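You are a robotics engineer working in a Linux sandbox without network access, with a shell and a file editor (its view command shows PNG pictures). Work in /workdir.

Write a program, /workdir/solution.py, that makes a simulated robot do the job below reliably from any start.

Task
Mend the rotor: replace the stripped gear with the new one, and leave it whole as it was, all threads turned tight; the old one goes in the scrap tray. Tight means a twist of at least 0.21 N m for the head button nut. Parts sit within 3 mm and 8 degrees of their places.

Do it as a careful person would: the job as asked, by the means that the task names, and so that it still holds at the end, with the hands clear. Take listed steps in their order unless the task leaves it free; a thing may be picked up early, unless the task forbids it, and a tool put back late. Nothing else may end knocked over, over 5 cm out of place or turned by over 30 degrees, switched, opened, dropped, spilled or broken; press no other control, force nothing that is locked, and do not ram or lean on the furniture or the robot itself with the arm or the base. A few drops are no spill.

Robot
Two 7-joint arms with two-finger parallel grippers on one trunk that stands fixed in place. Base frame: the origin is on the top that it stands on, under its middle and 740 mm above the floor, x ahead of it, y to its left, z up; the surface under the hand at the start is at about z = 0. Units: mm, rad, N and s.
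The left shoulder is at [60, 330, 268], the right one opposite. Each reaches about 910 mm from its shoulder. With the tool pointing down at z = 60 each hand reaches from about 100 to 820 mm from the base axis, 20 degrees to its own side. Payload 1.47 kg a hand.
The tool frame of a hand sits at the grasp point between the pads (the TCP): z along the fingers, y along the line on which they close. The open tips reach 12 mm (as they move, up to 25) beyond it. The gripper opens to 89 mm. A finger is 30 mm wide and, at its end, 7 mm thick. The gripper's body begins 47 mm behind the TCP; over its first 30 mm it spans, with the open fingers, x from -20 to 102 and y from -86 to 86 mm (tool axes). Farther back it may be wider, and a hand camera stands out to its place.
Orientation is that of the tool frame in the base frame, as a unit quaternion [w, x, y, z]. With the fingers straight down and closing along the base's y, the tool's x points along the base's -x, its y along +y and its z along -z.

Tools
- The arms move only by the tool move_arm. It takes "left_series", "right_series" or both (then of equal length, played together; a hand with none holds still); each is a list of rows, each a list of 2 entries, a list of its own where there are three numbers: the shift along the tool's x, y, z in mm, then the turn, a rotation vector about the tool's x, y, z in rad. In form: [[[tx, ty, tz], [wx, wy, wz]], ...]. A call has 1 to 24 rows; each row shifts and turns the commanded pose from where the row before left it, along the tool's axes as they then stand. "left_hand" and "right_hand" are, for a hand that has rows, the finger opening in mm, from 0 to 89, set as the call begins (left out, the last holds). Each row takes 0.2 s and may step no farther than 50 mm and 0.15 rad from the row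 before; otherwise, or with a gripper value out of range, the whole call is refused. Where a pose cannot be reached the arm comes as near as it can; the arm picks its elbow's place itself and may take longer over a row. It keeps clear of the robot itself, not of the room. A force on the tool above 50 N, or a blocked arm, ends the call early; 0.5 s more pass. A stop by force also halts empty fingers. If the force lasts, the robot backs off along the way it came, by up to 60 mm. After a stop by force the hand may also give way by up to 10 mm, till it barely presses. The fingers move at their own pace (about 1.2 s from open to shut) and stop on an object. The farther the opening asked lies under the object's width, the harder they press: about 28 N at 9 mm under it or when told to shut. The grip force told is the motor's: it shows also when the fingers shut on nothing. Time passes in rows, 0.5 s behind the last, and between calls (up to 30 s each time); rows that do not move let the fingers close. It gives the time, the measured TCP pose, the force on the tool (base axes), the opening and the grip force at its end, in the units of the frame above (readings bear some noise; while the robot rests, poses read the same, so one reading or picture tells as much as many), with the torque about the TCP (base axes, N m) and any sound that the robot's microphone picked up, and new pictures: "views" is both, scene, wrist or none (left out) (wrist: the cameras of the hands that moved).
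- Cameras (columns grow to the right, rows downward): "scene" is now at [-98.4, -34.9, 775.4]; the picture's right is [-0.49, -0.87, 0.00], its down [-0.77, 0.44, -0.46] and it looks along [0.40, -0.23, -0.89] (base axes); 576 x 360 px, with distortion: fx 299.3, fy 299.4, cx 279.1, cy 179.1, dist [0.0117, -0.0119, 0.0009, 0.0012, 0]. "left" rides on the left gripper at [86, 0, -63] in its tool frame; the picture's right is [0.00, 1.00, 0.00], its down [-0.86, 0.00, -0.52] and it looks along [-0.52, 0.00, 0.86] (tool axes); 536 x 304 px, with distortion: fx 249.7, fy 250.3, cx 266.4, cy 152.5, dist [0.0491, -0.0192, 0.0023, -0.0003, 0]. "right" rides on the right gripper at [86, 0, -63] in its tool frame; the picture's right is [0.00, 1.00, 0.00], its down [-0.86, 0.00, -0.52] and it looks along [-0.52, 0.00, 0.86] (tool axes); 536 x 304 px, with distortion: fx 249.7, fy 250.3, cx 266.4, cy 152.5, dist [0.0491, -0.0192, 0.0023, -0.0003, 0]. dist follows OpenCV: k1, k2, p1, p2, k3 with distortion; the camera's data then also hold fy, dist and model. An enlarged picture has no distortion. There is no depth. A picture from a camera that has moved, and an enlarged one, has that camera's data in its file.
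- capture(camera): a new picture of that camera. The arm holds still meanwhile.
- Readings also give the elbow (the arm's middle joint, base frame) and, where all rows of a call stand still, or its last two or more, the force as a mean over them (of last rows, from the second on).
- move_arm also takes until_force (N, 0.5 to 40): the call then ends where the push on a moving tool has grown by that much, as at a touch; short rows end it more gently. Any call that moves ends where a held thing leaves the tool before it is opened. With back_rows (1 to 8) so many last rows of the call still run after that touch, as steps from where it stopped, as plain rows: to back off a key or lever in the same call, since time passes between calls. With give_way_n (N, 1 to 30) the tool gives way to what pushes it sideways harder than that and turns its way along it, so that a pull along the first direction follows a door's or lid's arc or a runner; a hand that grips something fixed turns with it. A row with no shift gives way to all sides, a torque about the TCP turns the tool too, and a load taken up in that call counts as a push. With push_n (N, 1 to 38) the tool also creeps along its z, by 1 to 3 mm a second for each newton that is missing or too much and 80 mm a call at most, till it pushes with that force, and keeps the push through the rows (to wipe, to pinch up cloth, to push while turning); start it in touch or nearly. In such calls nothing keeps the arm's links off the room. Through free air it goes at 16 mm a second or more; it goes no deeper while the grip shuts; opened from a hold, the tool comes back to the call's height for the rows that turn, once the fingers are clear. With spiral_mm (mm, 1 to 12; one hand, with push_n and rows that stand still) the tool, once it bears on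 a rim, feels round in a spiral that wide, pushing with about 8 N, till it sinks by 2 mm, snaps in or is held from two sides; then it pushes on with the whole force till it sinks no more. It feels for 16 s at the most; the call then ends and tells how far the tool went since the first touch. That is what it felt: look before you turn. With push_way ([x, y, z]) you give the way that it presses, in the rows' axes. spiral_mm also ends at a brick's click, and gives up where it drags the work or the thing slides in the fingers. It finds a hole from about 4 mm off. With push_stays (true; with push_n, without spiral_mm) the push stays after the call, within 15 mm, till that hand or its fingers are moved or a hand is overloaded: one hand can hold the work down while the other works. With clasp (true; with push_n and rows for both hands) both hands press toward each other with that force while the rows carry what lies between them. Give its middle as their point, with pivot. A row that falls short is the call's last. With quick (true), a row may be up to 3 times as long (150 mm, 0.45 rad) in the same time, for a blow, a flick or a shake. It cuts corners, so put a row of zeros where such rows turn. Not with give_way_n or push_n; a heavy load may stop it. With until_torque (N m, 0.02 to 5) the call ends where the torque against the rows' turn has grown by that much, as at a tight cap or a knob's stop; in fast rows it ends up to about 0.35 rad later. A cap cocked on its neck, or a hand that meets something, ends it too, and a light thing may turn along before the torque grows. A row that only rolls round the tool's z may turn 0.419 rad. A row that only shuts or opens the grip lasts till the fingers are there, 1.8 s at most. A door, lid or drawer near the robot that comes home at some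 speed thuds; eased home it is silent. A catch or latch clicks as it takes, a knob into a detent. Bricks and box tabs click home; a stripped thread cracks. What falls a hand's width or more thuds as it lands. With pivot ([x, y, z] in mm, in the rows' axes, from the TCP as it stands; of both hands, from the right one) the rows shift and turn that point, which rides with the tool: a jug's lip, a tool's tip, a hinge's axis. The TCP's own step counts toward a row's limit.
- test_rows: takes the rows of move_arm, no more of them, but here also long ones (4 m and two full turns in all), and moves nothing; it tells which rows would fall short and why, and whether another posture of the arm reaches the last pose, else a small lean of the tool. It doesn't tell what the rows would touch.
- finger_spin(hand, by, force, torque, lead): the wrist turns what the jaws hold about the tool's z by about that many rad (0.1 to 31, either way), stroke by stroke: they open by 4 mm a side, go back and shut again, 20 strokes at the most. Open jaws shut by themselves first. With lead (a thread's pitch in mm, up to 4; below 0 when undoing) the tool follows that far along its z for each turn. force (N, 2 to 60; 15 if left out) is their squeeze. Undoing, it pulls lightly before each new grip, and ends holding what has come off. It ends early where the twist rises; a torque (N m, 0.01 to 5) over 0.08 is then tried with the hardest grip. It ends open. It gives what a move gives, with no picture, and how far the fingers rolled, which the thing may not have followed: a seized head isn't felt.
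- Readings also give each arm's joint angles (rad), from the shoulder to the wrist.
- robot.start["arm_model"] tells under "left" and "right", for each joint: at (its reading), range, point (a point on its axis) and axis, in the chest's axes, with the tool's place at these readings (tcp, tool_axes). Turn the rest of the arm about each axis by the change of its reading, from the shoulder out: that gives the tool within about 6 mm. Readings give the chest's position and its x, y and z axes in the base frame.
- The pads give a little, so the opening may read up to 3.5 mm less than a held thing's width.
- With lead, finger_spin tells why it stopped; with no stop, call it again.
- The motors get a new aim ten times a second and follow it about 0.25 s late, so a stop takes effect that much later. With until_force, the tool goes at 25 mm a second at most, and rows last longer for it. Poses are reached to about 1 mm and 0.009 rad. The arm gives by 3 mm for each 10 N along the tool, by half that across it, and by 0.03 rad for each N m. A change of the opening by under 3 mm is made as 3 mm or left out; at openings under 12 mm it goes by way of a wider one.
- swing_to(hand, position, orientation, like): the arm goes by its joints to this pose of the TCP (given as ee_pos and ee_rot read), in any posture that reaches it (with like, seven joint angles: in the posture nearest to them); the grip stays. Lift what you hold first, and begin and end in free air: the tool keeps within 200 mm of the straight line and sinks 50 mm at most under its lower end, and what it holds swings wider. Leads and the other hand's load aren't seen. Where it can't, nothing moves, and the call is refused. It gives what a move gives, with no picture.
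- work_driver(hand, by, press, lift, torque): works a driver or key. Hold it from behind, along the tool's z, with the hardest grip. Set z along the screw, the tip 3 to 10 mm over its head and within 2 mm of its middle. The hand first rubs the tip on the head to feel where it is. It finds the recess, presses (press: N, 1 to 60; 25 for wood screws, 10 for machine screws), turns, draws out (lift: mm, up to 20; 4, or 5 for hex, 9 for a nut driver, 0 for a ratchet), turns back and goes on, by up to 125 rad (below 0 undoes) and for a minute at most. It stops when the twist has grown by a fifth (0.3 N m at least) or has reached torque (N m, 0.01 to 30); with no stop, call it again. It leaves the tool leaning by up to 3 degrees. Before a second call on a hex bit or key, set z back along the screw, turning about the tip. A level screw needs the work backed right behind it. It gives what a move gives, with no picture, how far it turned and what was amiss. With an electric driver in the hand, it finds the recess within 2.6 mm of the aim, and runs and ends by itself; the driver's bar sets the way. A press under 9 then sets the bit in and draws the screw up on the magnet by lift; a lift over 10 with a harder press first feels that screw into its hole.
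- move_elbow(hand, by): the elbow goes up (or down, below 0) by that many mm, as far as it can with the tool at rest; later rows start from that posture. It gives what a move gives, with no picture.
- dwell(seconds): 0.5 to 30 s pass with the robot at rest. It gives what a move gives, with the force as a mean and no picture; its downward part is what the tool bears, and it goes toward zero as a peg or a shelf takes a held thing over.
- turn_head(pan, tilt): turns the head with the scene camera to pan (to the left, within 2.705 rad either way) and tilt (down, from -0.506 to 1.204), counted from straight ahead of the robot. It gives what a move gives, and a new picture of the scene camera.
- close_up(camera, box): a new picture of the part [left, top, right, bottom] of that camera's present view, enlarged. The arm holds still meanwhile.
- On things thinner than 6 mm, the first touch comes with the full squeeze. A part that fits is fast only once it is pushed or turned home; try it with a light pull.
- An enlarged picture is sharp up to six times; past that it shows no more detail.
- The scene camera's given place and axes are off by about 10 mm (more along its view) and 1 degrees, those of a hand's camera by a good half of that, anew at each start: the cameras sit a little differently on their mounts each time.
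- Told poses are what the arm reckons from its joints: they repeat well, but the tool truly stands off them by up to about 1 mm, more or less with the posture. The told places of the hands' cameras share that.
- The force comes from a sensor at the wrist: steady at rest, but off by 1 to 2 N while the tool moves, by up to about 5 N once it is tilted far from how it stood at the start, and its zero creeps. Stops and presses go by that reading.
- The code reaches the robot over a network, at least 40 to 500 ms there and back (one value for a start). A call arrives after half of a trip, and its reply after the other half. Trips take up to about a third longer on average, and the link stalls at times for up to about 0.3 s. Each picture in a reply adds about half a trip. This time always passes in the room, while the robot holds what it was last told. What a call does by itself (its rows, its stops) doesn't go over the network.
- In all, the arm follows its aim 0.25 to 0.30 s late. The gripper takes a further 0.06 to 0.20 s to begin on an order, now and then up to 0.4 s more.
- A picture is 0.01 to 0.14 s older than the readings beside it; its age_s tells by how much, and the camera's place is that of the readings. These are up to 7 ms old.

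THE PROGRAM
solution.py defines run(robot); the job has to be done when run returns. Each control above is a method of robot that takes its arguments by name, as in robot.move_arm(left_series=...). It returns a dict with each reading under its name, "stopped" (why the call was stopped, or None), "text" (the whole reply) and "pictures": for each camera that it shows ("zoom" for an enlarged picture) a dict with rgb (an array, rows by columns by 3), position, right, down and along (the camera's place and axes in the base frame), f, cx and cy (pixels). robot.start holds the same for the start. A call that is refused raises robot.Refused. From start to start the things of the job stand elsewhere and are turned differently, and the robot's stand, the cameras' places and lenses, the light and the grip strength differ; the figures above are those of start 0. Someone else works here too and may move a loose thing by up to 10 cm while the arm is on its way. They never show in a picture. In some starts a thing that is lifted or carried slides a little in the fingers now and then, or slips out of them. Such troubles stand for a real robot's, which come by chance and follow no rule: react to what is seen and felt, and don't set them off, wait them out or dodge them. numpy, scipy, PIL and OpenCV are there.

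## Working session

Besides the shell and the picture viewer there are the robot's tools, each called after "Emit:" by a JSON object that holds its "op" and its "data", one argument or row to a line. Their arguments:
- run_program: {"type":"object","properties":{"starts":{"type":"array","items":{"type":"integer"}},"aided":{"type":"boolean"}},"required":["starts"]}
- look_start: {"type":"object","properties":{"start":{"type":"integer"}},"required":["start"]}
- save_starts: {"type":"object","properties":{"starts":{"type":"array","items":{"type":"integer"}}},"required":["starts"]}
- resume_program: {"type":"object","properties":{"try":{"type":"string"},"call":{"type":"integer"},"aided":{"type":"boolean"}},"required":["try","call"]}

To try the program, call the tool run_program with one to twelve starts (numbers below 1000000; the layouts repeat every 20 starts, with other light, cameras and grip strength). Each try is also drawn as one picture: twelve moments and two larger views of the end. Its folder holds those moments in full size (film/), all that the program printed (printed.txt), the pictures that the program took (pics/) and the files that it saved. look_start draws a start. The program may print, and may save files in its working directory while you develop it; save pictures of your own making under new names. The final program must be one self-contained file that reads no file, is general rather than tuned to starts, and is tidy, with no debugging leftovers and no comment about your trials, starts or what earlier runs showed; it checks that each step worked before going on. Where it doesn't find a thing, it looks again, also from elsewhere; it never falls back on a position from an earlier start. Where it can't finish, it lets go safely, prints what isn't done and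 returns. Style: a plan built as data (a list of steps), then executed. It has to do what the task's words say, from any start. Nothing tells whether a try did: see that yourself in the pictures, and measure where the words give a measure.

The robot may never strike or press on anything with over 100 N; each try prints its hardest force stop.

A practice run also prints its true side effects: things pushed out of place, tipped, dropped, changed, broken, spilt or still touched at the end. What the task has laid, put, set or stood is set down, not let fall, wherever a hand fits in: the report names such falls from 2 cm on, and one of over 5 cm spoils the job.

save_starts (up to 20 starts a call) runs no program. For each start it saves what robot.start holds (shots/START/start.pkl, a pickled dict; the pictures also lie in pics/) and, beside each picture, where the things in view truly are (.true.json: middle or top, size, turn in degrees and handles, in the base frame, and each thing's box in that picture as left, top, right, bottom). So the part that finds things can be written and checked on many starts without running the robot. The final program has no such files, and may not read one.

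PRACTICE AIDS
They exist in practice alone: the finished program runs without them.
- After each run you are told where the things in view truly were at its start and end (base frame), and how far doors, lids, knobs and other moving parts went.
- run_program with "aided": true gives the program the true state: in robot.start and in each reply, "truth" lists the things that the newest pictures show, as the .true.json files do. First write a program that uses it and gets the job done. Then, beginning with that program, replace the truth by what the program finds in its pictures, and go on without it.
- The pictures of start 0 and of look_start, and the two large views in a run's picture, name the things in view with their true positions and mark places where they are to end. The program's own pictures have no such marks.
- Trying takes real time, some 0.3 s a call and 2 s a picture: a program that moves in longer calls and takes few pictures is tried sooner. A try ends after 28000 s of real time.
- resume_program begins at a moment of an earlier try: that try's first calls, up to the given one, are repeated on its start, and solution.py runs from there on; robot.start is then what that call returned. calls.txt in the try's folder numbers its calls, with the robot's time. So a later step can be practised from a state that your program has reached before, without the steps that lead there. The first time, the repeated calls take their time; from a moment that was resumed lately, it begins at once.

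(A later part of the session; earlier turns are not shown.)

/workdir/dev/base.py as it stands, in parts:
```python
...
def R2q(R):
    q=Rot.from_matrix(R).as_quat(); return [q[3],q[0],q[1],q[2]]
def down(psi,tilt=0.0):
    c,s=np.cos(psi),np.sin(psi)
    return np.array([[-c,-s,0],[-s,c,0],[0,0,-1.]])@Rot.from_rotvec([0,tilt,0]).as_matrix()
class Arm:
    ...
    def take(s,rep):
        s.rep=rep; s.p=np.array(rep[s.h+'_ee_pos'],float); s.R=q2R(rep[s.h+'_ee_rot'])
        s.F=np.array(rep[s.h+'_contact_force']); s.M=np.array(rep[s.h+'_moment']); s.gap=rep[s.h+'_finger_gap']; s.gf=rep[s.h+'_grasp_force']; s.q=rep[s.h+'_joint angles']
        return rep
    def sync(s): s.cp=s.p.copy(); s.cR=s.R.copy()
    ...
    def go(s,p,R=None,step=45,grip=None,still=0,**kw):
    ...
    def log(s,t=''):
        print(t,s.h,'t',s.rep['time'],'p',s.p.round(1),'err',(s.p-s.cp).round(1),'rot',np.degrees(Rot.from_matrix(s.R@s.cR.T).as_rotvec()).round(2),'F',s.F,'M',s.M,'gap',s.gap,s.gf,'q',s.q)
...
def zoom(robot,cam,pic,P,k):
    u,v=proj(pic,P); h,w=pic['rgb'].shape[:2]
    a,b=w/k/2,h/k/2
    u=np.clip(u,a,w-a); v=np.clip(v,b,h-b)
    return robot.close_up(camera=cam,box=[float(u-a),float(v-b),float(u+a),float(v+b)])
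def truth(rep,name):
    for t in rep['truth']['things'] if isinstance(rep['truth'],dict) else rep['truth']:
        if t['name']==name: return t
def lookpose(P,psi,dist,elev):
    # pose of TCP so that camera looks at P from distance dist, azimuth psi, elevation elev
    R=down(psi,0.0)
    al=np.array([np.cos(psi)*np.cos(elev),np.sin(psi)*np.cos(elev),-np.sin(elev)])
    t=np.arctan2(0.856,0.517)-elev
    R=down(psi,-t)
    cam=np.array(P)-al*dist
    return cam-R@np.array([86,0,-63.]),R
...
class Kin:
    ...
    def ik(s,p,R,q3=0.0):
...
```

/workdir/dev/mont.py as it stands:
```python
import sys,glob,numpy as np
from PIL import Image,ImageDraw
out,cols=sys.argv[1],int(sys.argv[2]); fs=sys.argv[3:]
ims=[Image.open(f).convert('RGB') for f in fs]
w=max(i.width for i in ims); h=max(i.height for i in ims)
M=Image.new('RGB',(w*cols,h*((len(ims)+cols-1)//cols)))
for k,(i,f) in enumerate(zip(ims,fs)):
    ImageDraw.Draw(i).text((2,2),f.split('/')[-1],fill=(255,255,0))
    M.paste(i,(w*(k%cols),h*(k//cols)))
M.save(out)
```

View /workdir/pics/a.png

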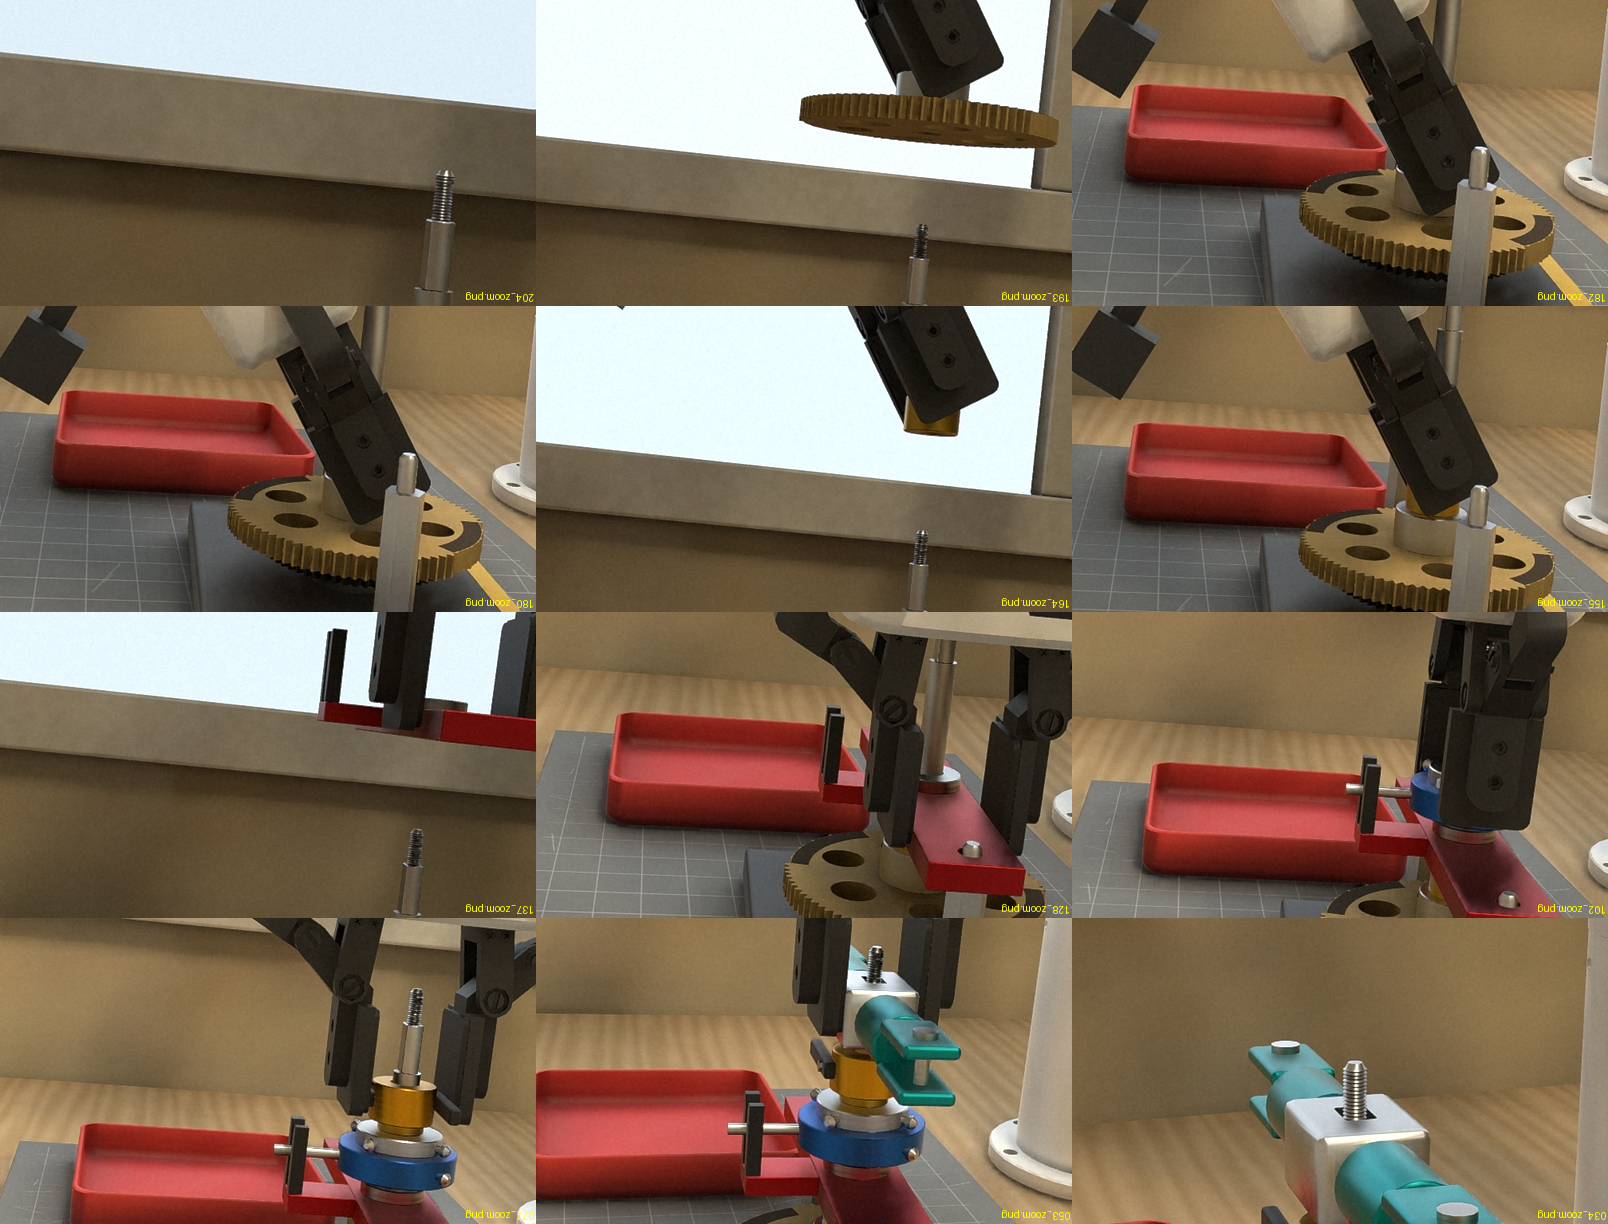

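View /workdir/pics/b.png

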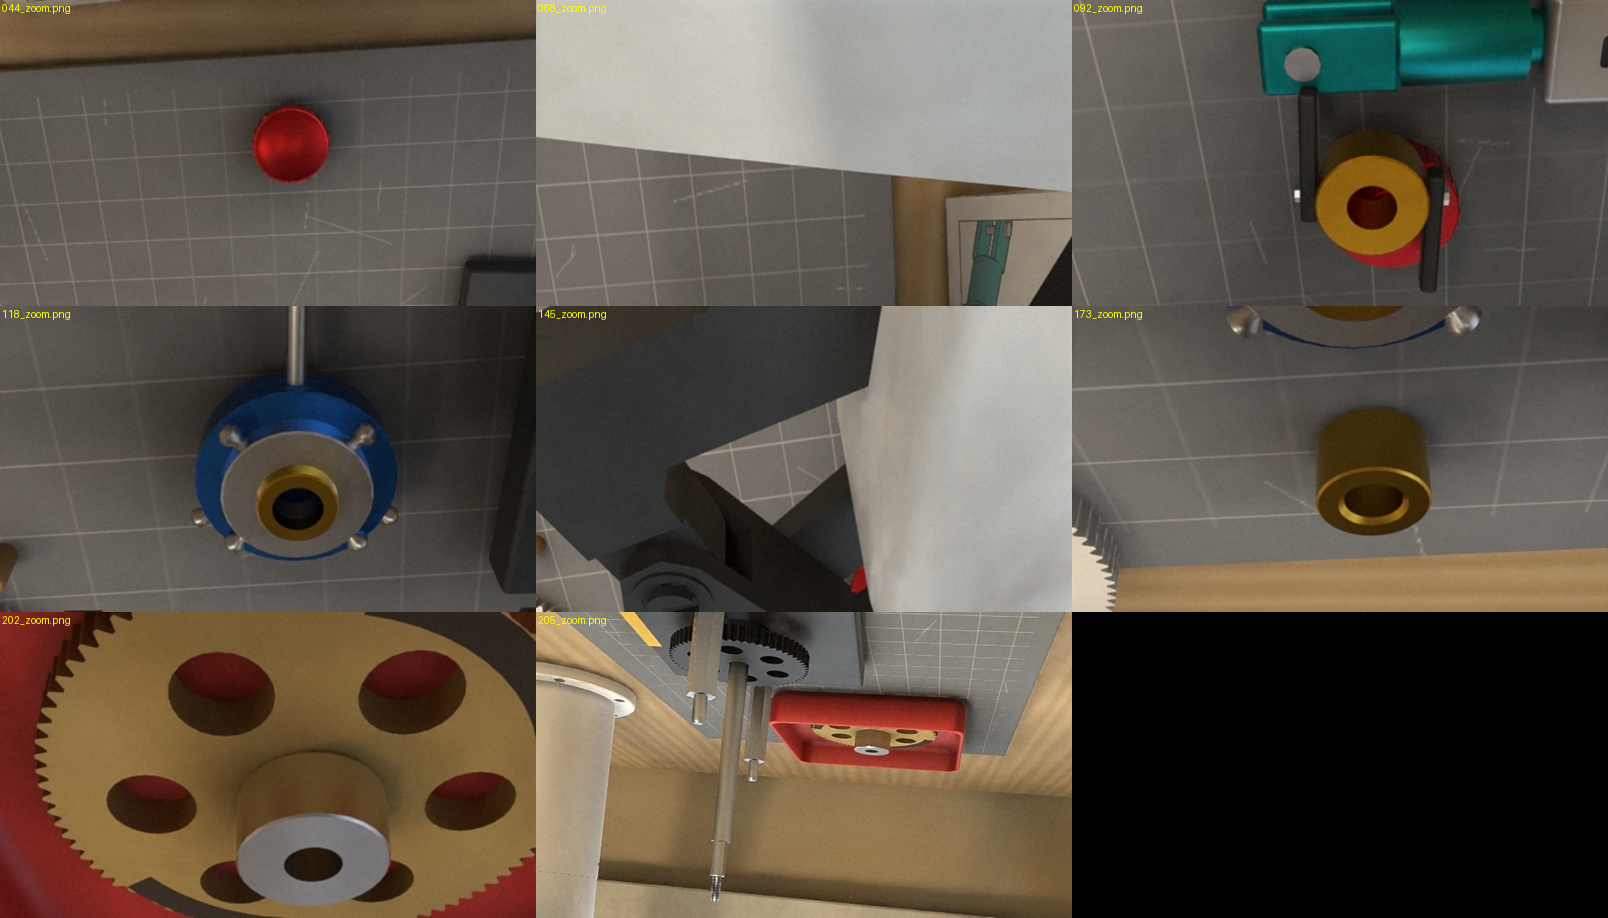

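```bash
cd /workdir; cat > dev/e2.py <<'EOF'
def run(robot):
    L=Arm(robot,'left'); A=Arm(robot,'right'); K=Kin(robot.start,'right')
    m=np.array(truth(robot.start,'mast stand')['centre']); g=np.array(truth(robot.start,'new gear')['centre'])
    L.go([L.p[0],L.p[1],max(L.p[2],380)]); L.go([330,480,400],down(0.6)); L.log()
    robot.turn_head(pan=-0.3,tilt=1.1)
    def swing(p,R):
        q,e=K.ik(np.array(p,float),R,0.2)
        A.take(robot.swing_to(hand='right',position=list(map(float,p)),orientation=R2q(R),like=list(q))); A.sync(); A.log('swing %s'%q.round(2))
    def shot(P,k):
        pic=robot.capture(camera='right')['pictures']['right']
        return zoom(robot,'right',pic,P,k)
    A.go([330,-330,400],down(1.0))
    p,R=lookpose([280,-130,9],np.pi,480,np.radians(80)); swing(p,R); shot([280,70,9],1.6)
    az=np.arctan2(m[1]+330,m[0]-60)
    for d,el in ((-1.5,59),(0,59),(1.5,59),(-0.5,40)):
        p,R=lookpose([m[0],m[1],100],az+np.pi+d,260,np.radians(el)); A.go(p,R); A.log(); shot([m[0],m[1],95],1.6)
    p,R=lookpose(g,np.pi,330,np.radians(59)); A.go(p,R)
    p,R=lookpose(g,np.pi,200,np.radians(59)); A.go(p,R); A.log(); shot(g,2)
    A.go(p+[0,0,200])
EOF
cat dev/base.py dev/e2.py > solution.py
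```

```text
(no output)
```

Emit:
{"op": "run_program", "data": {
  "starts": [0,1,3,10,12,13,17,18],
  "aided": true
}}

```text
start 0: the program ran to its end; ended at 32 s after 24 calls; force stops 0; side effects: none; picture: runs/009_start0/film.png
truly, at the start (base frame, mm): mast stand middle [282.0, -247.0, 88.0], turned -72.0 degrees; tail drive gear middle [282.0, -247.0, 39.0], turned -72.0 degrees; new gear middle [198.0, -52.0, 20.0], turned -43.0 degrees; bearing bridge middle [294.0, -243.0, 96.0], turned -72.0 degrees; swashplate middle [294.0, -244.0, 105.0], turned -72.0 degrees; swash driver middle [282.0, -247.0, 124.0], turned -72.0 degrees; rotor hub middle [282.0, -247.0, 145.0], turned -72.0 degrees; head button nut middle [282.0, -247.0, 163.0], turned -72.0 degrees; stripped gear middle [282.0, -247.0, 54.0], turned -72.0 degrees; scrap top [317.0, -430.0, 13.0], turned -90.0 degrees; rotor leaflet middle [553.0, -145.0, 133.0], turned -93.0 degrees; scrap tray middle [317.0, -430.0, 22.0], turned -90.0 degrees; grey kit board middle [287.0, -169.0, 11.0], turned -90.0 degrees
truly, at the end (base frame, mm): mast stand middle [282.0, -247.0, 88.0], turned -72.0 degrees; tail drive gear middle [282.0, -247.0, 39.0], turned -72.0 degrees; new gear middle [198.0, -52.0, 20.0], turned -43.0 degrees; bearing bridge middle [294.0, -243.0, 96.0], turned -72.0 degrees; swashplate middle [294.0, -244.0, 105.0], turned -72.0 degrees; swash driver middle [282.0, -247.0, 124.0], turned -72.0 degrees; rotor hub middle [282.0, -247.0, 145.0], turned -72.0 degrees; head button nut middle [282.0, -247.0, 163.0], turned -72.0 degrees; stripped gear middle [282.0, -247.0, 54.0], turned -72.0 degrees; scrap top [317.0, -430.0, 13.0], turned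 -90.0 degrees; grey kit board middle [287.0, -169.0, 11.0], turned -90.0 degrees; rotor leaflet middle [553.0, -145.0, 133.0], turned -93.0 degrees
 left t 4.1 p [330.5 480.3 399.2] err [ 0.5  0.3 -0.8] rot [-0.44 -0.14 -0.08] F [ 0.  -0.1  0. ] M [0.02 0.   0.  ] gap 88.8 0.1 q [0.122, -0.604, -0.41, 2.032, -0.22, 1.67, -2.787]
swing [ 0.56 -0.77  0.2   2.3  -0.1   1.32  0.73] right t 10.1 p [ 305.1 -129.6  391.9] err [0. 0. 0.] rot [0. 0. 0.] F [0.2 0.3 0.2] M [-0.04  0.05 -0.01] gap 88.8 0.1 q [0.532, -0.777, 0.218, 2.3, -0.091, 1.321, 0.719]
 right t 13.2 p [ 301.2 -290.8  259. ] err [-0.8 -0.1 -0.7] rot [ 0.56  0.32 -0.22] F [0.2 0.  0.3] M [0.   0.04 0.01] gap 88.8 0.1 q [0.129, -0.834, 0.017, 2.62, 0.023, 1.36, 1.281]
 right t 16.6 p [ 327.7 -229.9  259.2] err [ 0.7  0.3 -0.5] rot [0.05 0.26 0.23] F [-0.1 -0.2  0.1] M [ 0.03 -0.01  0.01] gap 88.8 0.0 q [0.576, -0.679, -0.175, 2.529, -0.11, 1.286, 0.108]
 right t 20.1 p [ 268.5 -201.4  259.6] err [ 0.1 -0.5 -0.1] rot [0.08 0.24 0.07] F [-0.1 -0.6  0. ] M [ 0.11 -0.01  0.01] gap 88.8 0.1 q [1.011, -0.894, -0.337, 2.611, -0.258, 1.401, -1.021]
 right t 24.4 p [ 379.  -261.9  234.6] err [ 0.6 -1.1 -0.7] rot [ 0.28  0.39 -0.15] F [-0.2 -0.3  0.1] M [ 0.06 -0.03 -0.01] gap 88.8 0.0 q [0.55, -0.236, -0.379, 2.224, 0.028, 1.456, 0.332]
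 right t 28.9 p [216.  -52.3 129.6] err [ 0.8 -0.3  1.4] rot [0.23 0.36 0.11] F [ 0.1 -0.6  0.2] M [0.08 0.03 0.01] gap 88.8 0.1 q [0.859, -0.377, 0.202, 2.712, 0.112, 0.799, 0.97]

start 1: the program ran to its end; ended at 32 s after 24 calls; force stops 0; side effects: none; picture: runs/009_start1/film.png
truly, at the start (base frame, mm): mast stand middle [301.0, -149.0, 88.0], turned -146.0 degrees; tail drive gear middle [301.0, -149.0, 39.0], turned -146.0 degrees; new gear middle [131.0, 58.0, 18.0], turned 106.0 degrees; bearing bridge middle [308.0, -159.0, 96.0], turned -146.0 degrees; swashplate middle [308.0, -159.0, 105.0], turned -146.0 degrees; swash driver middle [301.0, -149.0, 124.0], turned -146.0 degrees; rotor hub middle [301.0, -149.0, 145.0], turned -146.0 degrees; head button nut middle [301.0, -149.0, 163.0], turned -146.0 degrees; stripped gear middle [301.0, -149.0, 54.0], turned -146.0 degrees; rotor leaflet middle [548.0, -120.0, 133.0], turned -92.0 degrees; grey kit board middle [286.0, -141.0, 11.0], turned -90.0 degrees; scrap tray middle [314.0, -401.0, 22.0], turned -90.0 degrees
truly, at the end (base frame, mm): mast stand middle [301.0, -149.0, 88.0], turned -146.0 degrees; tail drive gear middle [301.0, -149.0, 39.0], turned -146.0 degrees; new gear middle [131.0, 58.0, 18.0], turned 106.0 degrees; bearing bridge middle [308.0, -159.0, 96.0], turned -146.0 degrees; swashplate middle [308.0, -159.0, 105.0], turned -146.0 degrees; swash driver middle [301.0, -149.0, 124.0], turned -146.0 degrees; rotor hub middle [301.0, -149.0, 145.0], turned -146.0 degrees; head button nut middle [301.0, -149.0, 163.0], turned -146.0 degrees; stripped gear middle [301.0, -149.0, 54.0], turned -146.0 degrees; scrap top [314.0, -401.0, 13.0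], turned -90.0 degrees; grey kit board middle [286.0, -141.0, 11.0], turned -90.0 degrees
 left t 4.5 p [329.1 480.4 399.6] err [-0.9  0.4 -0.4] rot [-0.18  0.19  0.17] F [ 0.4  0.  -0.2] M [0.   0.03 0.  ] gap 88.8 0.1 q [0.365, -0.674, -0.539, 2.021, -0.325, 1.719, -2.66]
swing [ 0.56 -0.77  0.2   2.3  -0.1   1.32  0.73] right t 10.8 p [ 305.6 -129.9  392.3] err [0. 0. 0.] rot [0. 0. 0.] F [ 0.1 -0.3  0. ] M [0.03 0.   0.02] gap 88.8 0.1 q [0.534, -0.771, 0.215, 2.295, -0.091, 1.326, 0.717]
 right t 13.7 p [ 332.8 -184.8  258.9] err [ 0.3  0.5 -0.8] rot [ 0.31 -0.01  0.01] F [0.  0.  0.2] M [0. 0. 0.] gap 88.8 0.1 q [0.272, -0.592, 0.176, 2.478, 0.106, 1.248, 1.243]
 right t 17.3 p [ 339.9 -119.7  258.8] err [ 0.5  0.4 -0.9] rot [ 0.21 -0.04 -0.07] F [ 0.2 -0.1  0.2] M [0.01 0.01 0.  ] gap 88.8 0.0 q [0.628, -0.431, 0.014, 2.37, 0.007, 1.197, -0.007]
 right t 20.9 p [ 275.2 -108.5  259.2] err [ 0.3  0.1 -0.5] rot [ 0.19 -0.24  0.17] F [-0.3 -0.2  0.2] M [ 0.02 -0.03  0.  ] gap 88.8 0.1 q [0.979, -0.592, -0.15, 2.478, -0.086, 1.244, -1.265]
 right t 25.3 p [ 398.1 -134.7  234.9] err [ 0.7  0.3 -0.4] rot [ 0.18 -0.16 -0.26] F [ 0.1 -0.1  0. ] M [0.03 0.01 0.  ] gap 88.8 0.2 q [0.602, -0.016, -0.14, 2.009, 0.103, 1.459, 0.295]
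 right t 29.4 p [149.9  59.  126.4] err [1.7 1.  0.2] rot [ 0.23 -0.21 -0.23] F [ 0.  -0.4  0.2] M [ 0.06 -0.01  0.  ] gap 88.8 0.1 q [0.906, -0.093, 0.438, 2.454, 0.051, 0.768, 1.311]

start 3: the program ran to its end; ended at 28 s after 24 calls; force stops 0; side effects: none; picture: runs/009_start3/film.png
truly, at the start (base frame, mm): mast stand middle [268.0, -181.0, 88.0], turned -75.0 degrees; tail drive gear middle [268.0, -181.0, 39.0], turned -75.0 degrees; new gear middle [154.0, 25.0, 20.0], turned 33.0 degrees; bearing bridge middle [280.0, -177.0, 96.0], turned -75.0 degrees; swashplate middle [279.0, -178.0, 105.0], turned -75.0 degrees; swash driver middle [268.0, -181.0, 124.0], turned -75.0 degrees; rotor hub middle [268.0, -181.0, 145.0], turned -75.0 degrees; head button nut middle [268.0, -181.0, 163.0], turned -75.0 degrees; stripped gear middle [268.0, -181.0, 54.0], turned -75.0 degrees; scrap top [320.0, -400.0, 13.0], turned -90.0 degrees; rotor leaflet middle [555.0, -123.0, 133.0], turned -91.0 degrees; grey kit board middle [290.0, -140.0, 11.0], turned -90.0 degrees; scrap tray middle [320.0, -400.0, 22.0], turned -90.0 degrees
truly, at the end (base frame, mm): mast stand middle [268.0, -181.0, 88.0], turned -75.0 degrees; tail drive gear middle [268.0, -181.0, 39.0], turned -75.0 degrees; new gear middle [154.0, 25.0, 20.0], turned 33.0 degrees; bearing bridge middle [280.0, -177.0, 96.0], turned -75.0 degrees; swashplate middle [279.0, -178.0, 105.0], turned -75.0 degrees; swash driver middle [268.0, -181.0, 124.0], turned -75.0 degrees; rotor hub middle [268.0, -181.0, 145.0], turned -75.0 degrees; head button nut middle [268.0, -181.0, 163.0], turned -75.0 degrees; stripped gear middle [268.0, -181.0, 54.0], turned -75.0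 degrees; scrap top [320.0, -400.0, 13.0], turned -90.0 degrees; grey kit board middle [290.0, -140.0, 11.0], turned -90.0 degrees
 left t 4.0 p [328.8 480.4 400.5] err [-1.2  0.4  0.5] rot [-0.11 -0.03  0.17] F [ 0.3  0.  -0.3] M [0.   0.01 0.01] gap 88.8 0.0 q [0.115, -0.606, -0.401, 2.032, -0.223, 1.674, -2.784]
swing [ 0.56 -0.77  0.2   2.3  -0.1   1.32  0.73] right t 9.8 p [ 305.2 -130.   391.7] err [0. 0. 0.] rot [0. 0. 0.] F [0.  0.5 0. ] M [-0.07  0.   -0.03] gap 88.8 0.0 q [0.534, -0.775, 0.216, 2.3, -0.093, 1.325, 0.723]
 right t 12.1 p [ 299.3 -217.8  259.9] err [0.6 0.2 0.2] rot [-0.1  -0.08  0.17] F [0.2 0.2 0.1] M [-0.02  0.03  0.  ] gap 88.8 0.0 q [0.264, -0.764, 0.136, 2.58, 0.094, 1.321, 1.215]
 right t 15.2 p [ 308.  -152.4  259.5] err [ 0.9  0.6 -0.2] rot [0.07 0.03 0.02] F [ 0.  -0.2 -0.1] M [0.03 0.01 0.01] gap 88.8 0.0 q [0.679, -0.599, -0.047, 2.487, -0.026, 1.248, 0.024]
 right t 18.3 p [ 243.9 -140.5  260.2] err [ 1.1 -0.4  0.5] rot [-0.11 -0.07  0.13] F [ 0.1 -0.2  0. ] M [0.03 0.02 0.  ] gap 88.8 0.1 q [1.084, -0.777, -0.216, 2.576, -0.155, 1.333, -1.159]
 right t 22.2 p [ 365.7 -169.6  234.8] err [ 1.  -0.4 -0.5] rot [ 0.32 -0.06 -0.16] F [-0.1 -0.2 -0.4] M [0.03 0.   0.01] gap 88.8 0.1 q [0.641, -0.166, -0.213, 2.168, 0.072, 1.449, 0.297]
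 right t 25.6 p [171.6  24.9 128.7] err [ 0.4 -0.1  0.5] rot [0.23 0.36 0.23] F [0.  0.2 0. ] M [-0.02  0.01  0.01] gap 88.8 0.1 q [0.944, -0.185, 0.321, 2.541, 0.089, 0.777, 1.194]

start 10: the program ran to its end; ended at 28 s after 24 calls; force stops 0; side effects: none; picture: runs/009_start10/film.png
truly, at the start (base frame, mm): mast stand middle [255.0, -191.0, 88.0], turned -67.0 degrees; tail drive gear middle [255.0, -191.0, 39.0], turned -67.0 degrees; new gear middle [148.0, 47.0, 20.0], turned -170.0 degrees; bearing bridge middle [266.0, -186.0, 96.0], turned -67.0 degrees; swashplate middle [266.0, -186.0, 105.0], turned -67.0 degrees; swash driver middle [255.0, -191.0, 124.0], turned -67.0 degrees; rotor hub middle [255.0, -191.0, 145.0], turned -67.0 degrees; head button nut middle [255.0, -191.0, 163.0], turned -67.0 degrees; stripped gear middle [255.0, -191.0, 54.0], turned -67.0 degrees; scrap top [320.0, -400.0, 13.0], turned -90.0 degrees; rotor leaflet middle [558.0, -115.0, 133.0], turned -86.0 degrees; scrap tray middle [320.0, -400.0, 22.0], turned -90.0 degrees; grey kit board middle [290.0, -140.0, 11.0], turned -90.0 degrees
truly, at the end (base frame, mm): mast stand middle [255.0, -191.0, 88.0], turned -67.0 degrees; tail drive gear middle [255.0, -191.0, 39.0], turned -67.0 degrees; new gear middle [148.0, 47.0, 20.0], turned -170.0 degrees; bearing bridge middle [266.0, -186.0, 96.0], turned -67.0 degrees; swashplate middle [266.0, -186.0, 105.0], turned -67.0 degrees; swash driver middle [255.0, -191.0, 124.0], turned -67.0 degrees; rotor hub middle [255.0, -191.0, 145.0], turned -67.0 degrees; head button nut middle [255.0, -191.0, 163.0], turned -67.0 degrees; stripped gear middle [255.0, -191.0, 54.0], turned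 -67.0 degrees; scrap top [320.0, -400.0, 13.0], turned -90.0 degrees; grey kit board middle [290.0, -140.0, 11.0], turned -90.0 degrees
 left t 3.9 p [329.2 481.  400.1] err [-0.8  1.   0.1] rot [-0.18  0.18 -0.08] F [ 0.  -0.1  0. ] M [0.04 0.   0.01] gap 88.7 0.0 q [0.148, -0.607, -0.424, 2.026, -0.236, 1.681, -2.775]
swing [ 0.56 -0.77  0.2   2.3  -0.11  1.32  0.73] right t 9.7 p [ 305.6 -129.6  392.3] err [0. 0. 0.] rot [0. 0. 0.] F [-0.1  0.  -0.2] M [ 0.01 -0.03  0.02] gap 88.7 0.3 q [0.536, -0.771, 0.215, 2.297, -0.093, 1.325, 0.717]
 right t 12.1 p [ 285.1 -227.6  258.7] err [-0.5  0.5 -1. ] rot [ 0.41 -0.06 -0.21] F [-0.1  0.1  0. ] M [-0.02  0.01  0.  ] gap 88.7 0.1 q [0.262, -0.836, 0.12, 2.62, 0.096, 1.353, 1.208]
 right t 15.0 p [ 294.7 -162.8  259.1] err [ 0.6  0.3 -0.6] rot [ 0.07  0.03 -0.32] F [ 0.   0.  -0.3] M [0.01 0.   0.  ] gap 88.7 0.0 q [0.698, -0.665, -0.065, 2.529, -0.04, 1.272, 0.045]
 right t 18.0 p [ 230.4 -150.1  259.5] err [ 0.5 -0.1 -0.2] rot [ 0.46  0.01 -0.25] F [ 0.2  0.  -0.2] M [0.   0.02 0.  ] gap 88.7 0.0 q [1.147, -0.864, -0.25, 2.616, -0.188, 1.367, -1.096]
 right t 21.9 p [ 352.4 -180.3  235. ] err [ 0.7 -0.9 -0.3] rot [ 0.35 -0.17 -0.61] F [ 0.2 -0.2 -0.3] M [0.01 0.04 0.  ] gap 88.7 0.0 q [0.649, -0.227, -0.229, 2.224, 0.058, 1.447, 0.309]
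 right t 26.6 p [166.5  48.8 128.8] err [1.3 1.8 0.6] rot [ 0.34  0.25 -0.11] F [ 0.1 -0.1 -0.2] M [0.02 0.02 0.  ] gap 88.7 0.2 q [0.955, -0.115, 0.339, 2.473, 0.061, 0.773, 1.251]

start 12: the program ran to its end; ended at 27 s after 24 calls; force stops 0; side effects: none; picture: runs/009_start12/film.png
truly, at the start (base frame, mm): mast stand middle [293.0, -144.0, 88.0], turned -91.0 degrees; tail drive gear middle [293.0, -144.0, 39.0], turned -91.0 degrees; new gear middle [142.0, -69.0, 19.0], turned -117.0 degrees; bearing bridge middle [305.0, -144.0, 96.0], turned -91.0 degrees; swashplate middle [305.0, -144.0, 105.0], turned -91.0 degrees; swash driver middle [293.0, -144.0, 124.0], turned -91.0 degrees; rotor hub middle [293.0, -144.0, 145.0], turned -91.0 degrees; head button nut middle [293.0, -144.0, 163.0], turned -91.0 degrees; stripped gear middle [293.0, -144.0, 54.0], turned -91.0 degrees; scrap top [320.0, -400.0, 13.0], turned -90.0 degrees; scrap tray middle [320.0, -400.0, 22.0], turned -90.0 degrees; rotor leaflet middle [549.0, -136.0, 133.0], turned -91.0 degrees; grey kit board middle [290.0, -140.0, 11.0], turned -90.0 degrees
truly, at the end (base frame, mm): mast stand middle [293.0, -144.0, 88.0], turned -91.0 degrees; tail drive gear middle [293.0, -144.0, 39.0], turned -91.0 degrees; new gear middle [142.0, -69.0, 19.0], turned -117.0 degrees; bearing bridge middle [305.0, -144.0, 96.0], turned -91.0 degrees; swashplate middle [305.0, -144.0, 105.0], turned -91.0 degrees; stripped gear middle [293.0, -144.0, 54.0], turned -91.0 degrees; scrap top [320.0, -400.0, 13.0], turned -90.0 degrees; grey kit board middle [290.0, -140.0, 11.0], turned -90.0 degrees
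 left t 3.9 p [330.1 480.7 399.4] err [ 0.1  0.7 -0.6] rot [-0.11 -0.03 -0.41] F [ 0.  -0.1  0.1] M [0.02 0.01 0.  ] gap 88.8 0.2 q [0.291, -0.651, -0.501, 2.026, -0.297, 1.698, -2.705]
swing [ 0.56 -0.77  0.2   2.3  -0.1   1.32  0.73] right t 9.6 p [ 305.9 -129.5  392. ] err [0. 0. 0.] rot [0. 0. 0.] F [ 0.2 -0.1  0.4] M [0.02 0.05 0.  ] gap 88.8 0.0 q [0.538, -0.775, 0.211, 2.3, -0.091, 1.319, 0.719]
 right t 12.0 p [ 325.1 -180.5  259.9] err [-0.5 -1.2  0.2] rot [-0.05  0.03 -0.56] F [0.6 0.1 0.5] M [-0.01  0.09  0.  ] gap 88.8 0.0 q [0.286, -0.607, 0.187, 2.482, 0.108, 1.26, 1.243]
 right t 15.2 p [ 331.  -115.3  259.9] err [ 0.4 -1.3  0.2] rot [-0.51 -0.05 -0.17] F [ 0.2 -0.1  0.2] M [0.02 0.03 0.  ] gap 88.8 0.0 q [0.649, -0.44, 0.023, 2.372, 0.003, 1.213, -0.002]
 right t 18.3 p [ 265.6 -105.6  259.2] err [-0.2 -1.2 -0.5] rot [-0.01 -0.13 -0.08] F [0.4 0.3 0.2] M [-0.04  0.07 -0.01] gap 88.8 0.1 q [0.979, -0.602, -0.122, 2.487, -0.073, 1.253, -1.271]
 right t 22.3 p [ 389.3 -129.   234.6] err [ 0.3 -1.8 -0.7] rot [-0.05  0.07 -0.41] F [ 0.5 -0.6  0.1] M [ 0.06  0.07 -0.03] gap 88.8 0.0 q [0.592, -0.024, -0.105, 2.021, 0.098, 1.463, 0.295]
 right t 25.5 p [158.9 -70.4 126.9] err [-0.3 -1.4 -0.3] rot [-0.34 -0.21 -0.46] F [0.4 0.1 0.1] M [-0.01  0.07  0.  ] gap 88.8 0.0 q [0.885, -0.557, 0.349, 2.833, 0.234, 0.855, 1.037]

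start 13: the program ran to its end; ended at 37 s after 24 calls; force stops 0; side effects: none; picture: runs/009_start13/film.png
truly, at the start (base frame, mm): mast stand middle [280.0, -182.0, 88.0], turned -111.0 degrees; tail drive gear middle [280.0, -182.0, 39.0], turned -111.0 degrees; new gear middle [139.0, 4.0, 18.0], turned 4.0 degrees; bearing bridge middle [292.0, -187.0, 96.0], turned -111.0 degrees; swashplate middle [291.0, -187.0, 105.0], turned -111.0 degrees; swash driver middle [280.0, -182.0, 124.0], turned -111.0 degrees; rotor hub middle [280.0, -182.0, 145.0], turned -111.0 degrees; head button nut middle [280.0, -182.0, 163.0], turned -111.0 degrees; stripped gear middle [280.0, -182.0, 54.0], turned -111.0 degrees; scrap top [320.0, -400.0, 13.0], turned -90.0 degrees; rotor leaflet middle [555.0, -164.0, 133.0], turned -88.0 degrees; grey kit board middle [290.0, -140.0, 11.0], turned -90.0 degrees; scrap tray middle [320.0, -400.0, 22.0], turned -90.0 degrees
truly, at the end (base frame, mm): mast stand middle [280.0, -182.0, 88.0], turned -111.0 degrees; tail drive gear middle [280.0, -182.0, 39.0], turned -111.0 degrees; new gear middle [139.0, 4.0, 18.0], turned 4.0 degrees; bearing bridge middle [292.0, -187.0, 96.0], turned -111.0 degrees; swashplate middle [291.0, -187.0, 105.0], turned -111.0 degrees; swash driver middle [280.0, -182.0, 124.0], turned -111.0 degrees; rotor hub middle [280.0, -182.0, 145.0], turned -111.0 degrees; head button nut middle [280.0, -182.0, 163.0], turned -111.0 degrees; stripped gear middle [280.0, -182.0, 54.0], turned -111.0 degrees; scrap top [320.0, -400.0, 13.0], turned -90.0 degrees; grey kit board middle [290.0, -140.0, 11.0], turned -90.0 degrees
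 left t 4.6 p [330.1 480.4 400.8] err [0.1 0.4 0.8] rot [-0.22 -0.07 -0.08] F [0.1 0.2 0. ] M [-0.02  0.02  0.  ] gap 88.8 0.1 q [0.232, -0.63, -0.469, 2.023, -0.267, 1.691, -2.731]
swing [ 0.56 -0.77  0.2   2.3  -0.1   1.32  0.73] right t 11.1 p [ 305.9 -130.1  392.1] err [0. 0. 0.] rot [0. 0. 0.] F [ 0.1  0.  -0.3] M [0. 0. 0.] gap 88.8 0.1 q [0.534, -0.773, 0.215, 2.299, -0.093, 1.325, 0.717]
 right t 14.5 p [ 309.6 -219.2  258.9] err [ 0.   0.7 -0.8] rot [ 0.26 -0.12 -0.3 ] F [0.  0.1 0.3] M [-0.02  0.01  0.  ] gap 88.8 0.1 q [0.246, -0.731, 0.133, 2.564, 0.094, 1.3, 1.232]
 right t 18.6 p [ 320.3 -154.9  259.6] err [ 0.4  0.3 -0.1] rot [-0.04 -0.    0.01] F [-0.1 -0.1 -0.4] M [ 0.   -0.01  0.  ] gap 88.8 0.1 q [0.648, -0.562, -0.045, 2.463, -0.026, 1.241, 0.026]
 right t 22.8 p [ 256.3 -140.1  259.3] err [ 0.2  0.2 -0.4] rot [ 0.3  -0.04 -0.13] F [ 0.1  0.2 -0.4] M [-0.02  0.02  0.  ] gap 88.8 0.1 q [1.044, -0.744, -0.218, 2.56, -0.147, 1.309, -1.171]
 right t 27.8 p [ 377.7 -173.   235.2] err [ 0.7  0.  -0.1] rot [ 0.06 -0.09 -0.06] F [-0.2  0.1 -0.5] M [-0.01  0.    0.01] gap 88.8 0.1 q [0.618, -0.134, -0.213, 2.135, 0.075, 1.45, 0.298]
 right t 33.9 p [157.8   5.3 126.3] err [1.6 1.3 0.1] rot [ 0.11 -0.1   0.  ] F [ 0.   0.1 -0.5] M [-0.01 -0.01  0.01] gap 88.8 0.1 q [0.925, -0.265, 0.368, 2.62, 0.131, 0.773, 1.187]

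start 17: the program ran to its end; ended at 29 s after 24 calls; force stops 0; side effects: none; picture: runs/009_start17/film.png
truly, at the start (base frame, mm): mast stand middle [247.0, -186.0, 88.0], turned -108.0 degrees; tail drive gear middle [247.0, -186.0, 39.0], turned -107.0 degrees; new gear middle [173.0, 76.0, 20.0], turned -121.0 degrees; bearing bridge middle [259.0, -189.0, 96.0], turned -107.0 degrees; swashplate middle [259.0, -189.0, 105.0], turned -107.0 degrees; swash driver middle [247.0, -186.0, 124.0], turned -107.0 degrees; rotor hub middle [247.0, -186.0, 145.0], turned -107.0 degrees; head button nut middle [247.0, -186.0, 163.0], turned -108.0 degrees; stripped gear middle [247.0, -186.0, 54.0], turned -107.0 degrees; scrap top [311.0, -389.0, 13.0], turned -89.0 degrees; rotor leaflet middle [548.0, -217.0, 133.0], turned -91.0 degrees; grey kit board middle [276.0, -129.0, 11.0], turned -89.0 degrees; scrap tray middle [311.0, -389.0, 22.0], turned -89.0 degrees
truly, at the end (base frame, mm): mast stand middle [247.0, -186.0, 88.0], turned -108.0 degrees; tail drive gear middle [247.0, -186.0, 39.0], turned -107.0 degrees; new gear middle [173.0, 76.0, 20.0], turned -121.0 degrees; bearing bridge middle [259.0, -189.0, 96.0], turned -107.0 degrees; swashplate middle [259.0, -189.0, 105.0], turned -107.0 degrees; swash driver middle [247.0, -186.0, 124.0], turned -107.0 degrees; rotor hub middle [247.0, -186.0, 145.0], turned -107.0 degrees; head button nut middle [247.0, -186.0, 163.0], turned -108.0 degrees; stripped gear middle [247.0, -186.0, 54.0], turned -107.0 degrees; scrap top [311.0, -389.0, 13.0], turned -89.0 degrees; grey kit board middle [276.0, -129.0, 11.0], turned -89.0 degrees
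 left t 4.0 p [329.4 480.6 399.3] err [-0.6  0.6 -0.7] rot [ 0.08  0.14 -0.08] F [-0.4 -0.5  0.4] M [ 0.09 -0.07  0.  ] gap 88.7 0.2 q [0.274, -0.644, -0.49, 2.026, -0.29, 1.698, -2.709]
swing [ 0.56 -0.77  0.2   2.3  -0.1   1.32  0.73] right t 9.7 p [ 305.6 -129.7  392. ] err [0. 0. 0.] rot [0. 0. 0.] F [-0.1  0.   0. ] M [-0.01 -0.02  0.  ] gap 88.7 0.1 q [0.538, -0.773, 0.211, 2.299, -0.093, 1.325, 0.716]
 right t 12.0 p [ 278.7 -222.1  259.3] err [-0.2 -0.2 -0.4] rot [ 0.05 -0.02 -0.58] F [-0.3  0.   0.1] M [-0.01 -0.05  0.  ] gap 88.7 0.1 q [0.279, -0.848, 0.133, 2.621, 0.101, 1.365, 1.201]
 right t 15.1 p [ 285.6 -157.1  259.5] err [ 0.5 -0.4 -0.2] rot [-0.26 -0.08 -0.26] F [ 0.2 -0.2  0.1] M [0.03 0.02 0.01] gap 88.7 0.0 q [0.742, -0.679, -0.068, 2.536, -0.047, 1.281, 0.051]
 right t 18.2 p [ 221.  -145.9  259.6] err [ 0.6  0.  -0.1] rot [ 0.09 -0.18 -0.1 ] F [ 0.1  0.1 -0.1] M [-0.01  0.01  0.  ] gap 88.7 0.2 q [1.168, -0.869, -0.234, 2.62, -0.18, 1.375, -1.103]
 right t 22.1 p [ 343.8 -171.7  234.9] err [ 0.6 -0.9 -0.4] rot [ 0.02  0.19 -0.35] F [0.2 0.1 0. ] M [0.   0.01 0.01] gap 88.7 0.1 q [0.688, -0.23, -0.229, 2.229, 0.052, 1.456, 0.309]
 right t 27.0 p [192.   76.2 128.1] err [ 1.8  0.2 -0.1] rot [ 0.23  0.13 -0.23] F [-0.1  0.3  0. ] M [-0.04 -0.01  0.01] gap 88.7 0.0 q [0.944, 0.0, 0.311, 2.351, 0.002, 0.787, 1.258]

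start 18: the program ran to its end; ended at 32 s after 24 calls; force stops 0; side effects: none; picture: runs/009_start18/film.png
truly, at the start (base frame, mm): mast stand middle [308.0, -146.0, 88.0], turned -79.0 degrees; tail drive gear middle [308.0, -146.0, 39.0], turned -79.0 degrees; new gear middle [274.0, 154.0, 20.0], turned -19.0 degrees; bearing bridge middle [320.0, -143.0, 96.0], turned -79.0 degrees; swashplate middle [320.0, -143.0, 105.0], turned -79.0 degrees; swash driver middle [308.0, -146.0, 124.0], turned -79.0 degrees; rotor hub middle [308.0, -146.0, 145.0], turned -79.0 degrees; head button nut middle [308.0, -146.0, 163.0], turned -79.0 degrees; stripped gear middle [308.0, -146.0, 54.0], turned -79.0 degrees; scrap top [320.0, -350.0, 13.0], turned -90.0 degrees; rotor leaflet middle [558.0, -45.0, 133.0], turned -93.0 degrees; scrap tray middle [320.0, -350.0, 22.0], turned -90.0 degrees; grey kit board middle [290.0, -90.0, 11.0], turned -90.0 degrees
truly, at the end (base frame, mm): mast stand middle [308.0, -146.0, 88.0], turned -79.0 degrees; tail drive gear middle [308.0, -146.0, 39.0], turned -79.0 degrees; new gear middle [274.0, 154.0, 20.0], turned -19.0 degrees; bearing bridge middle [320.0, -143.0, 96.0], turned -79.0 degrees; swashplate middle [320.0, -143.0, 105.0], turned -79.0 degrees; swash driver middle [308.0, -146.0, 124.0], turned -79.0 degrees; rotor hub middle [308.0, -146.0, 145.0], turned -79.0 degrees; head button nut middle [308.0, -146.0, 163.0], turned -79.0 degrees; stripped gear middle [308.0, -146.0, 54.0], turned -79.0 degrees; scrap top [320.0, -350.0, 13.0], turned -90.0 degrees; grey kit board middle [290.0, -90.0, 11.0], turned -90.0 degrees; rotor leaflet middle [558.0, -45.0, 133.0], turned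 -93.0 degrees
 left t 4.6 p [330.1 479.4 400. ] err [ 0.1 -0.6  0. ] rot [ 0.18 -0.19  0.17] F [-0.1  0.   0.1] M [-0.01 -0.02  0.  ] gap 88.7 0.0 q [0.258, -0.644, -0.478, 2.03, -0.283, 1.691, -2.71]
swing [ 0.56 -0.77  0.2   2.3  -0.1   1.32  0.73] right t 10.7 p [ 306.3 -129.5  392. ] err [0. 0. 0.] rot [0. 0. 0.] F [ 0.6  0.3 -0.2] M [-0.06  0.03 -0.03] gap 88.7 0.1 q [0.536, -0.771, 0.213, 2.299, -0.093, 1.323, 0.719]
 right t 13.6 p [ 339.2 -182.6  259.2] err [-0.1 -0.1 -0.5] rot [ 0.05 -0.02 -0.43] F [0.3 0.1 0.6] M [-0.02  0.04  0.  ] gap 88.7 0.1 q [0.267, -0.564, 0.182, 2.456, 0.101, 1.243, 1.258]
 right t 17.2 p [ 346.5 -117.8  259.1] err [-0.1 -0.4 -0.6] rot [-0.15 -0.04  0.15] F [0.4 0.1 0. ] M [-0.01  0.06  0.  ] gap 88.7 0.0 q [0.585, -0.405, 0.047, 2.347, 0.017, 1.197, -0.019]
 right t 20.9 p [ 282.1 -106.   259. ] err [-0.1 -0.5 -0.7] rot [ 0.15 -0.08  0.1 ] F [ 0.6 -0.1  0. ] M [0.01 0.09 0.01] gap 88.7 0.0 q [0.932, -0.562, -0.119, 2.463, -0.065, 1.236, -1.29]
 right t 25.4 p [ 404.4 -133.8  235.1] err [-0.1 -1.2 -0.2] rot [ 0.26  0.07 -0.06] F [-0.1  0.2  0.6] M [-0.01 -0.03  0.02] gap 88.7 0.1 q [0.567, 0.007, -0.113, 1.983, 0.106, 1.466, 0.286]
 right t 29.6 p [291.9 154.5 129.7] err [0.7 0.5 1.5] rot [ 0.34 -0.1  -0.34] F [0.2 0.1 0.6] M [-0.01  0.04 -0.01] gap 88.7 0.0 q [1.031, 0.326, 0.103, 1.918, -0.044, 0.892, 1.162]
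```

```bash
cd /workdir; ls -ld --time-style=full-iso runs/*/printed.txt | tail -9
```

```text
-rw-r--r-- 1 agent agent 22856 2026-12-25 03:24:18.780076390 +0000 runs/008_start4/printed.txt
-rw-r--r-- 1 agent agent  1339 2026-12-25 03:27:55.675201575 +0000 runs/009_start0/printed.txt
-rw-r--r-- 1 agent agent  1341 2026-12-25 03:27:55.672086759 +0000 runs/009_start1/printed.txt
-rw-r--r-- 1 agent agent  1350 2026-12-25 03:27:38.476085937 +0000 runs/009_start10/printed.txt
-rw-r--r-- 1 agent agent  1349 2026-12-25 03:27:53.484086655 +0000 runs/009_start12/printed.txt
-rw-r--r-- 1 agent agent  1346 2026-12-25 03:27:44.294290146 +0000 runs/009_start13/printed.txt
-rw-r--r-- 1 agent agent  1355 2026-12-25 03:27:39.464085984 +0000 runs/009_start17/printed.txt
-rw-r--r-- 1 agent agent  1353 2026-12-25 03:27:56.936086820 +0000 runs/009_start18/printed.txt
-rw-r--r-- 1 agent agent  1339 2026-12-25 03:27:37.452700081 +0000 runs/009_start3/printed.txt
```

```bash
cd /workdir; ls runs/009_start3/pics/*.png | tr '\n' ' '; python3 dev/mont.py pics/a.png 3 $(for s in 3 1; do ls runs/009_start$s/pics/*right.png | sed -n 2p;  ls runs/009_start$s/pics/*zoom.png | sed -n '1,3p;5,6p'; done)
```

```text
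runs/009_start3/pics/000_left.png runs/009_start3/pics/000_right.png runs/009_start3/pics/000_scene.png runs/009_start3/pics/003_scene.png runs/009_start3/pics/006_right.png runs/009_start3/pics/007_zoom.png runs/009_start3/pics/010_right.png runs/009_start3/pics/011_zoom.png runs/009_start3/pics/013_right.png runs/009_start3/pics/014_zoom.png runs/009_start3/pics/017_right.png runs/009_start3/pics/018_zoom.png runs/009_start3/pics/020_right.png runs/009_start3/pics/021_zoom.png runs/009_start3/pics/025_right.png runs/009_start3/pics/026_zoom.png 
```

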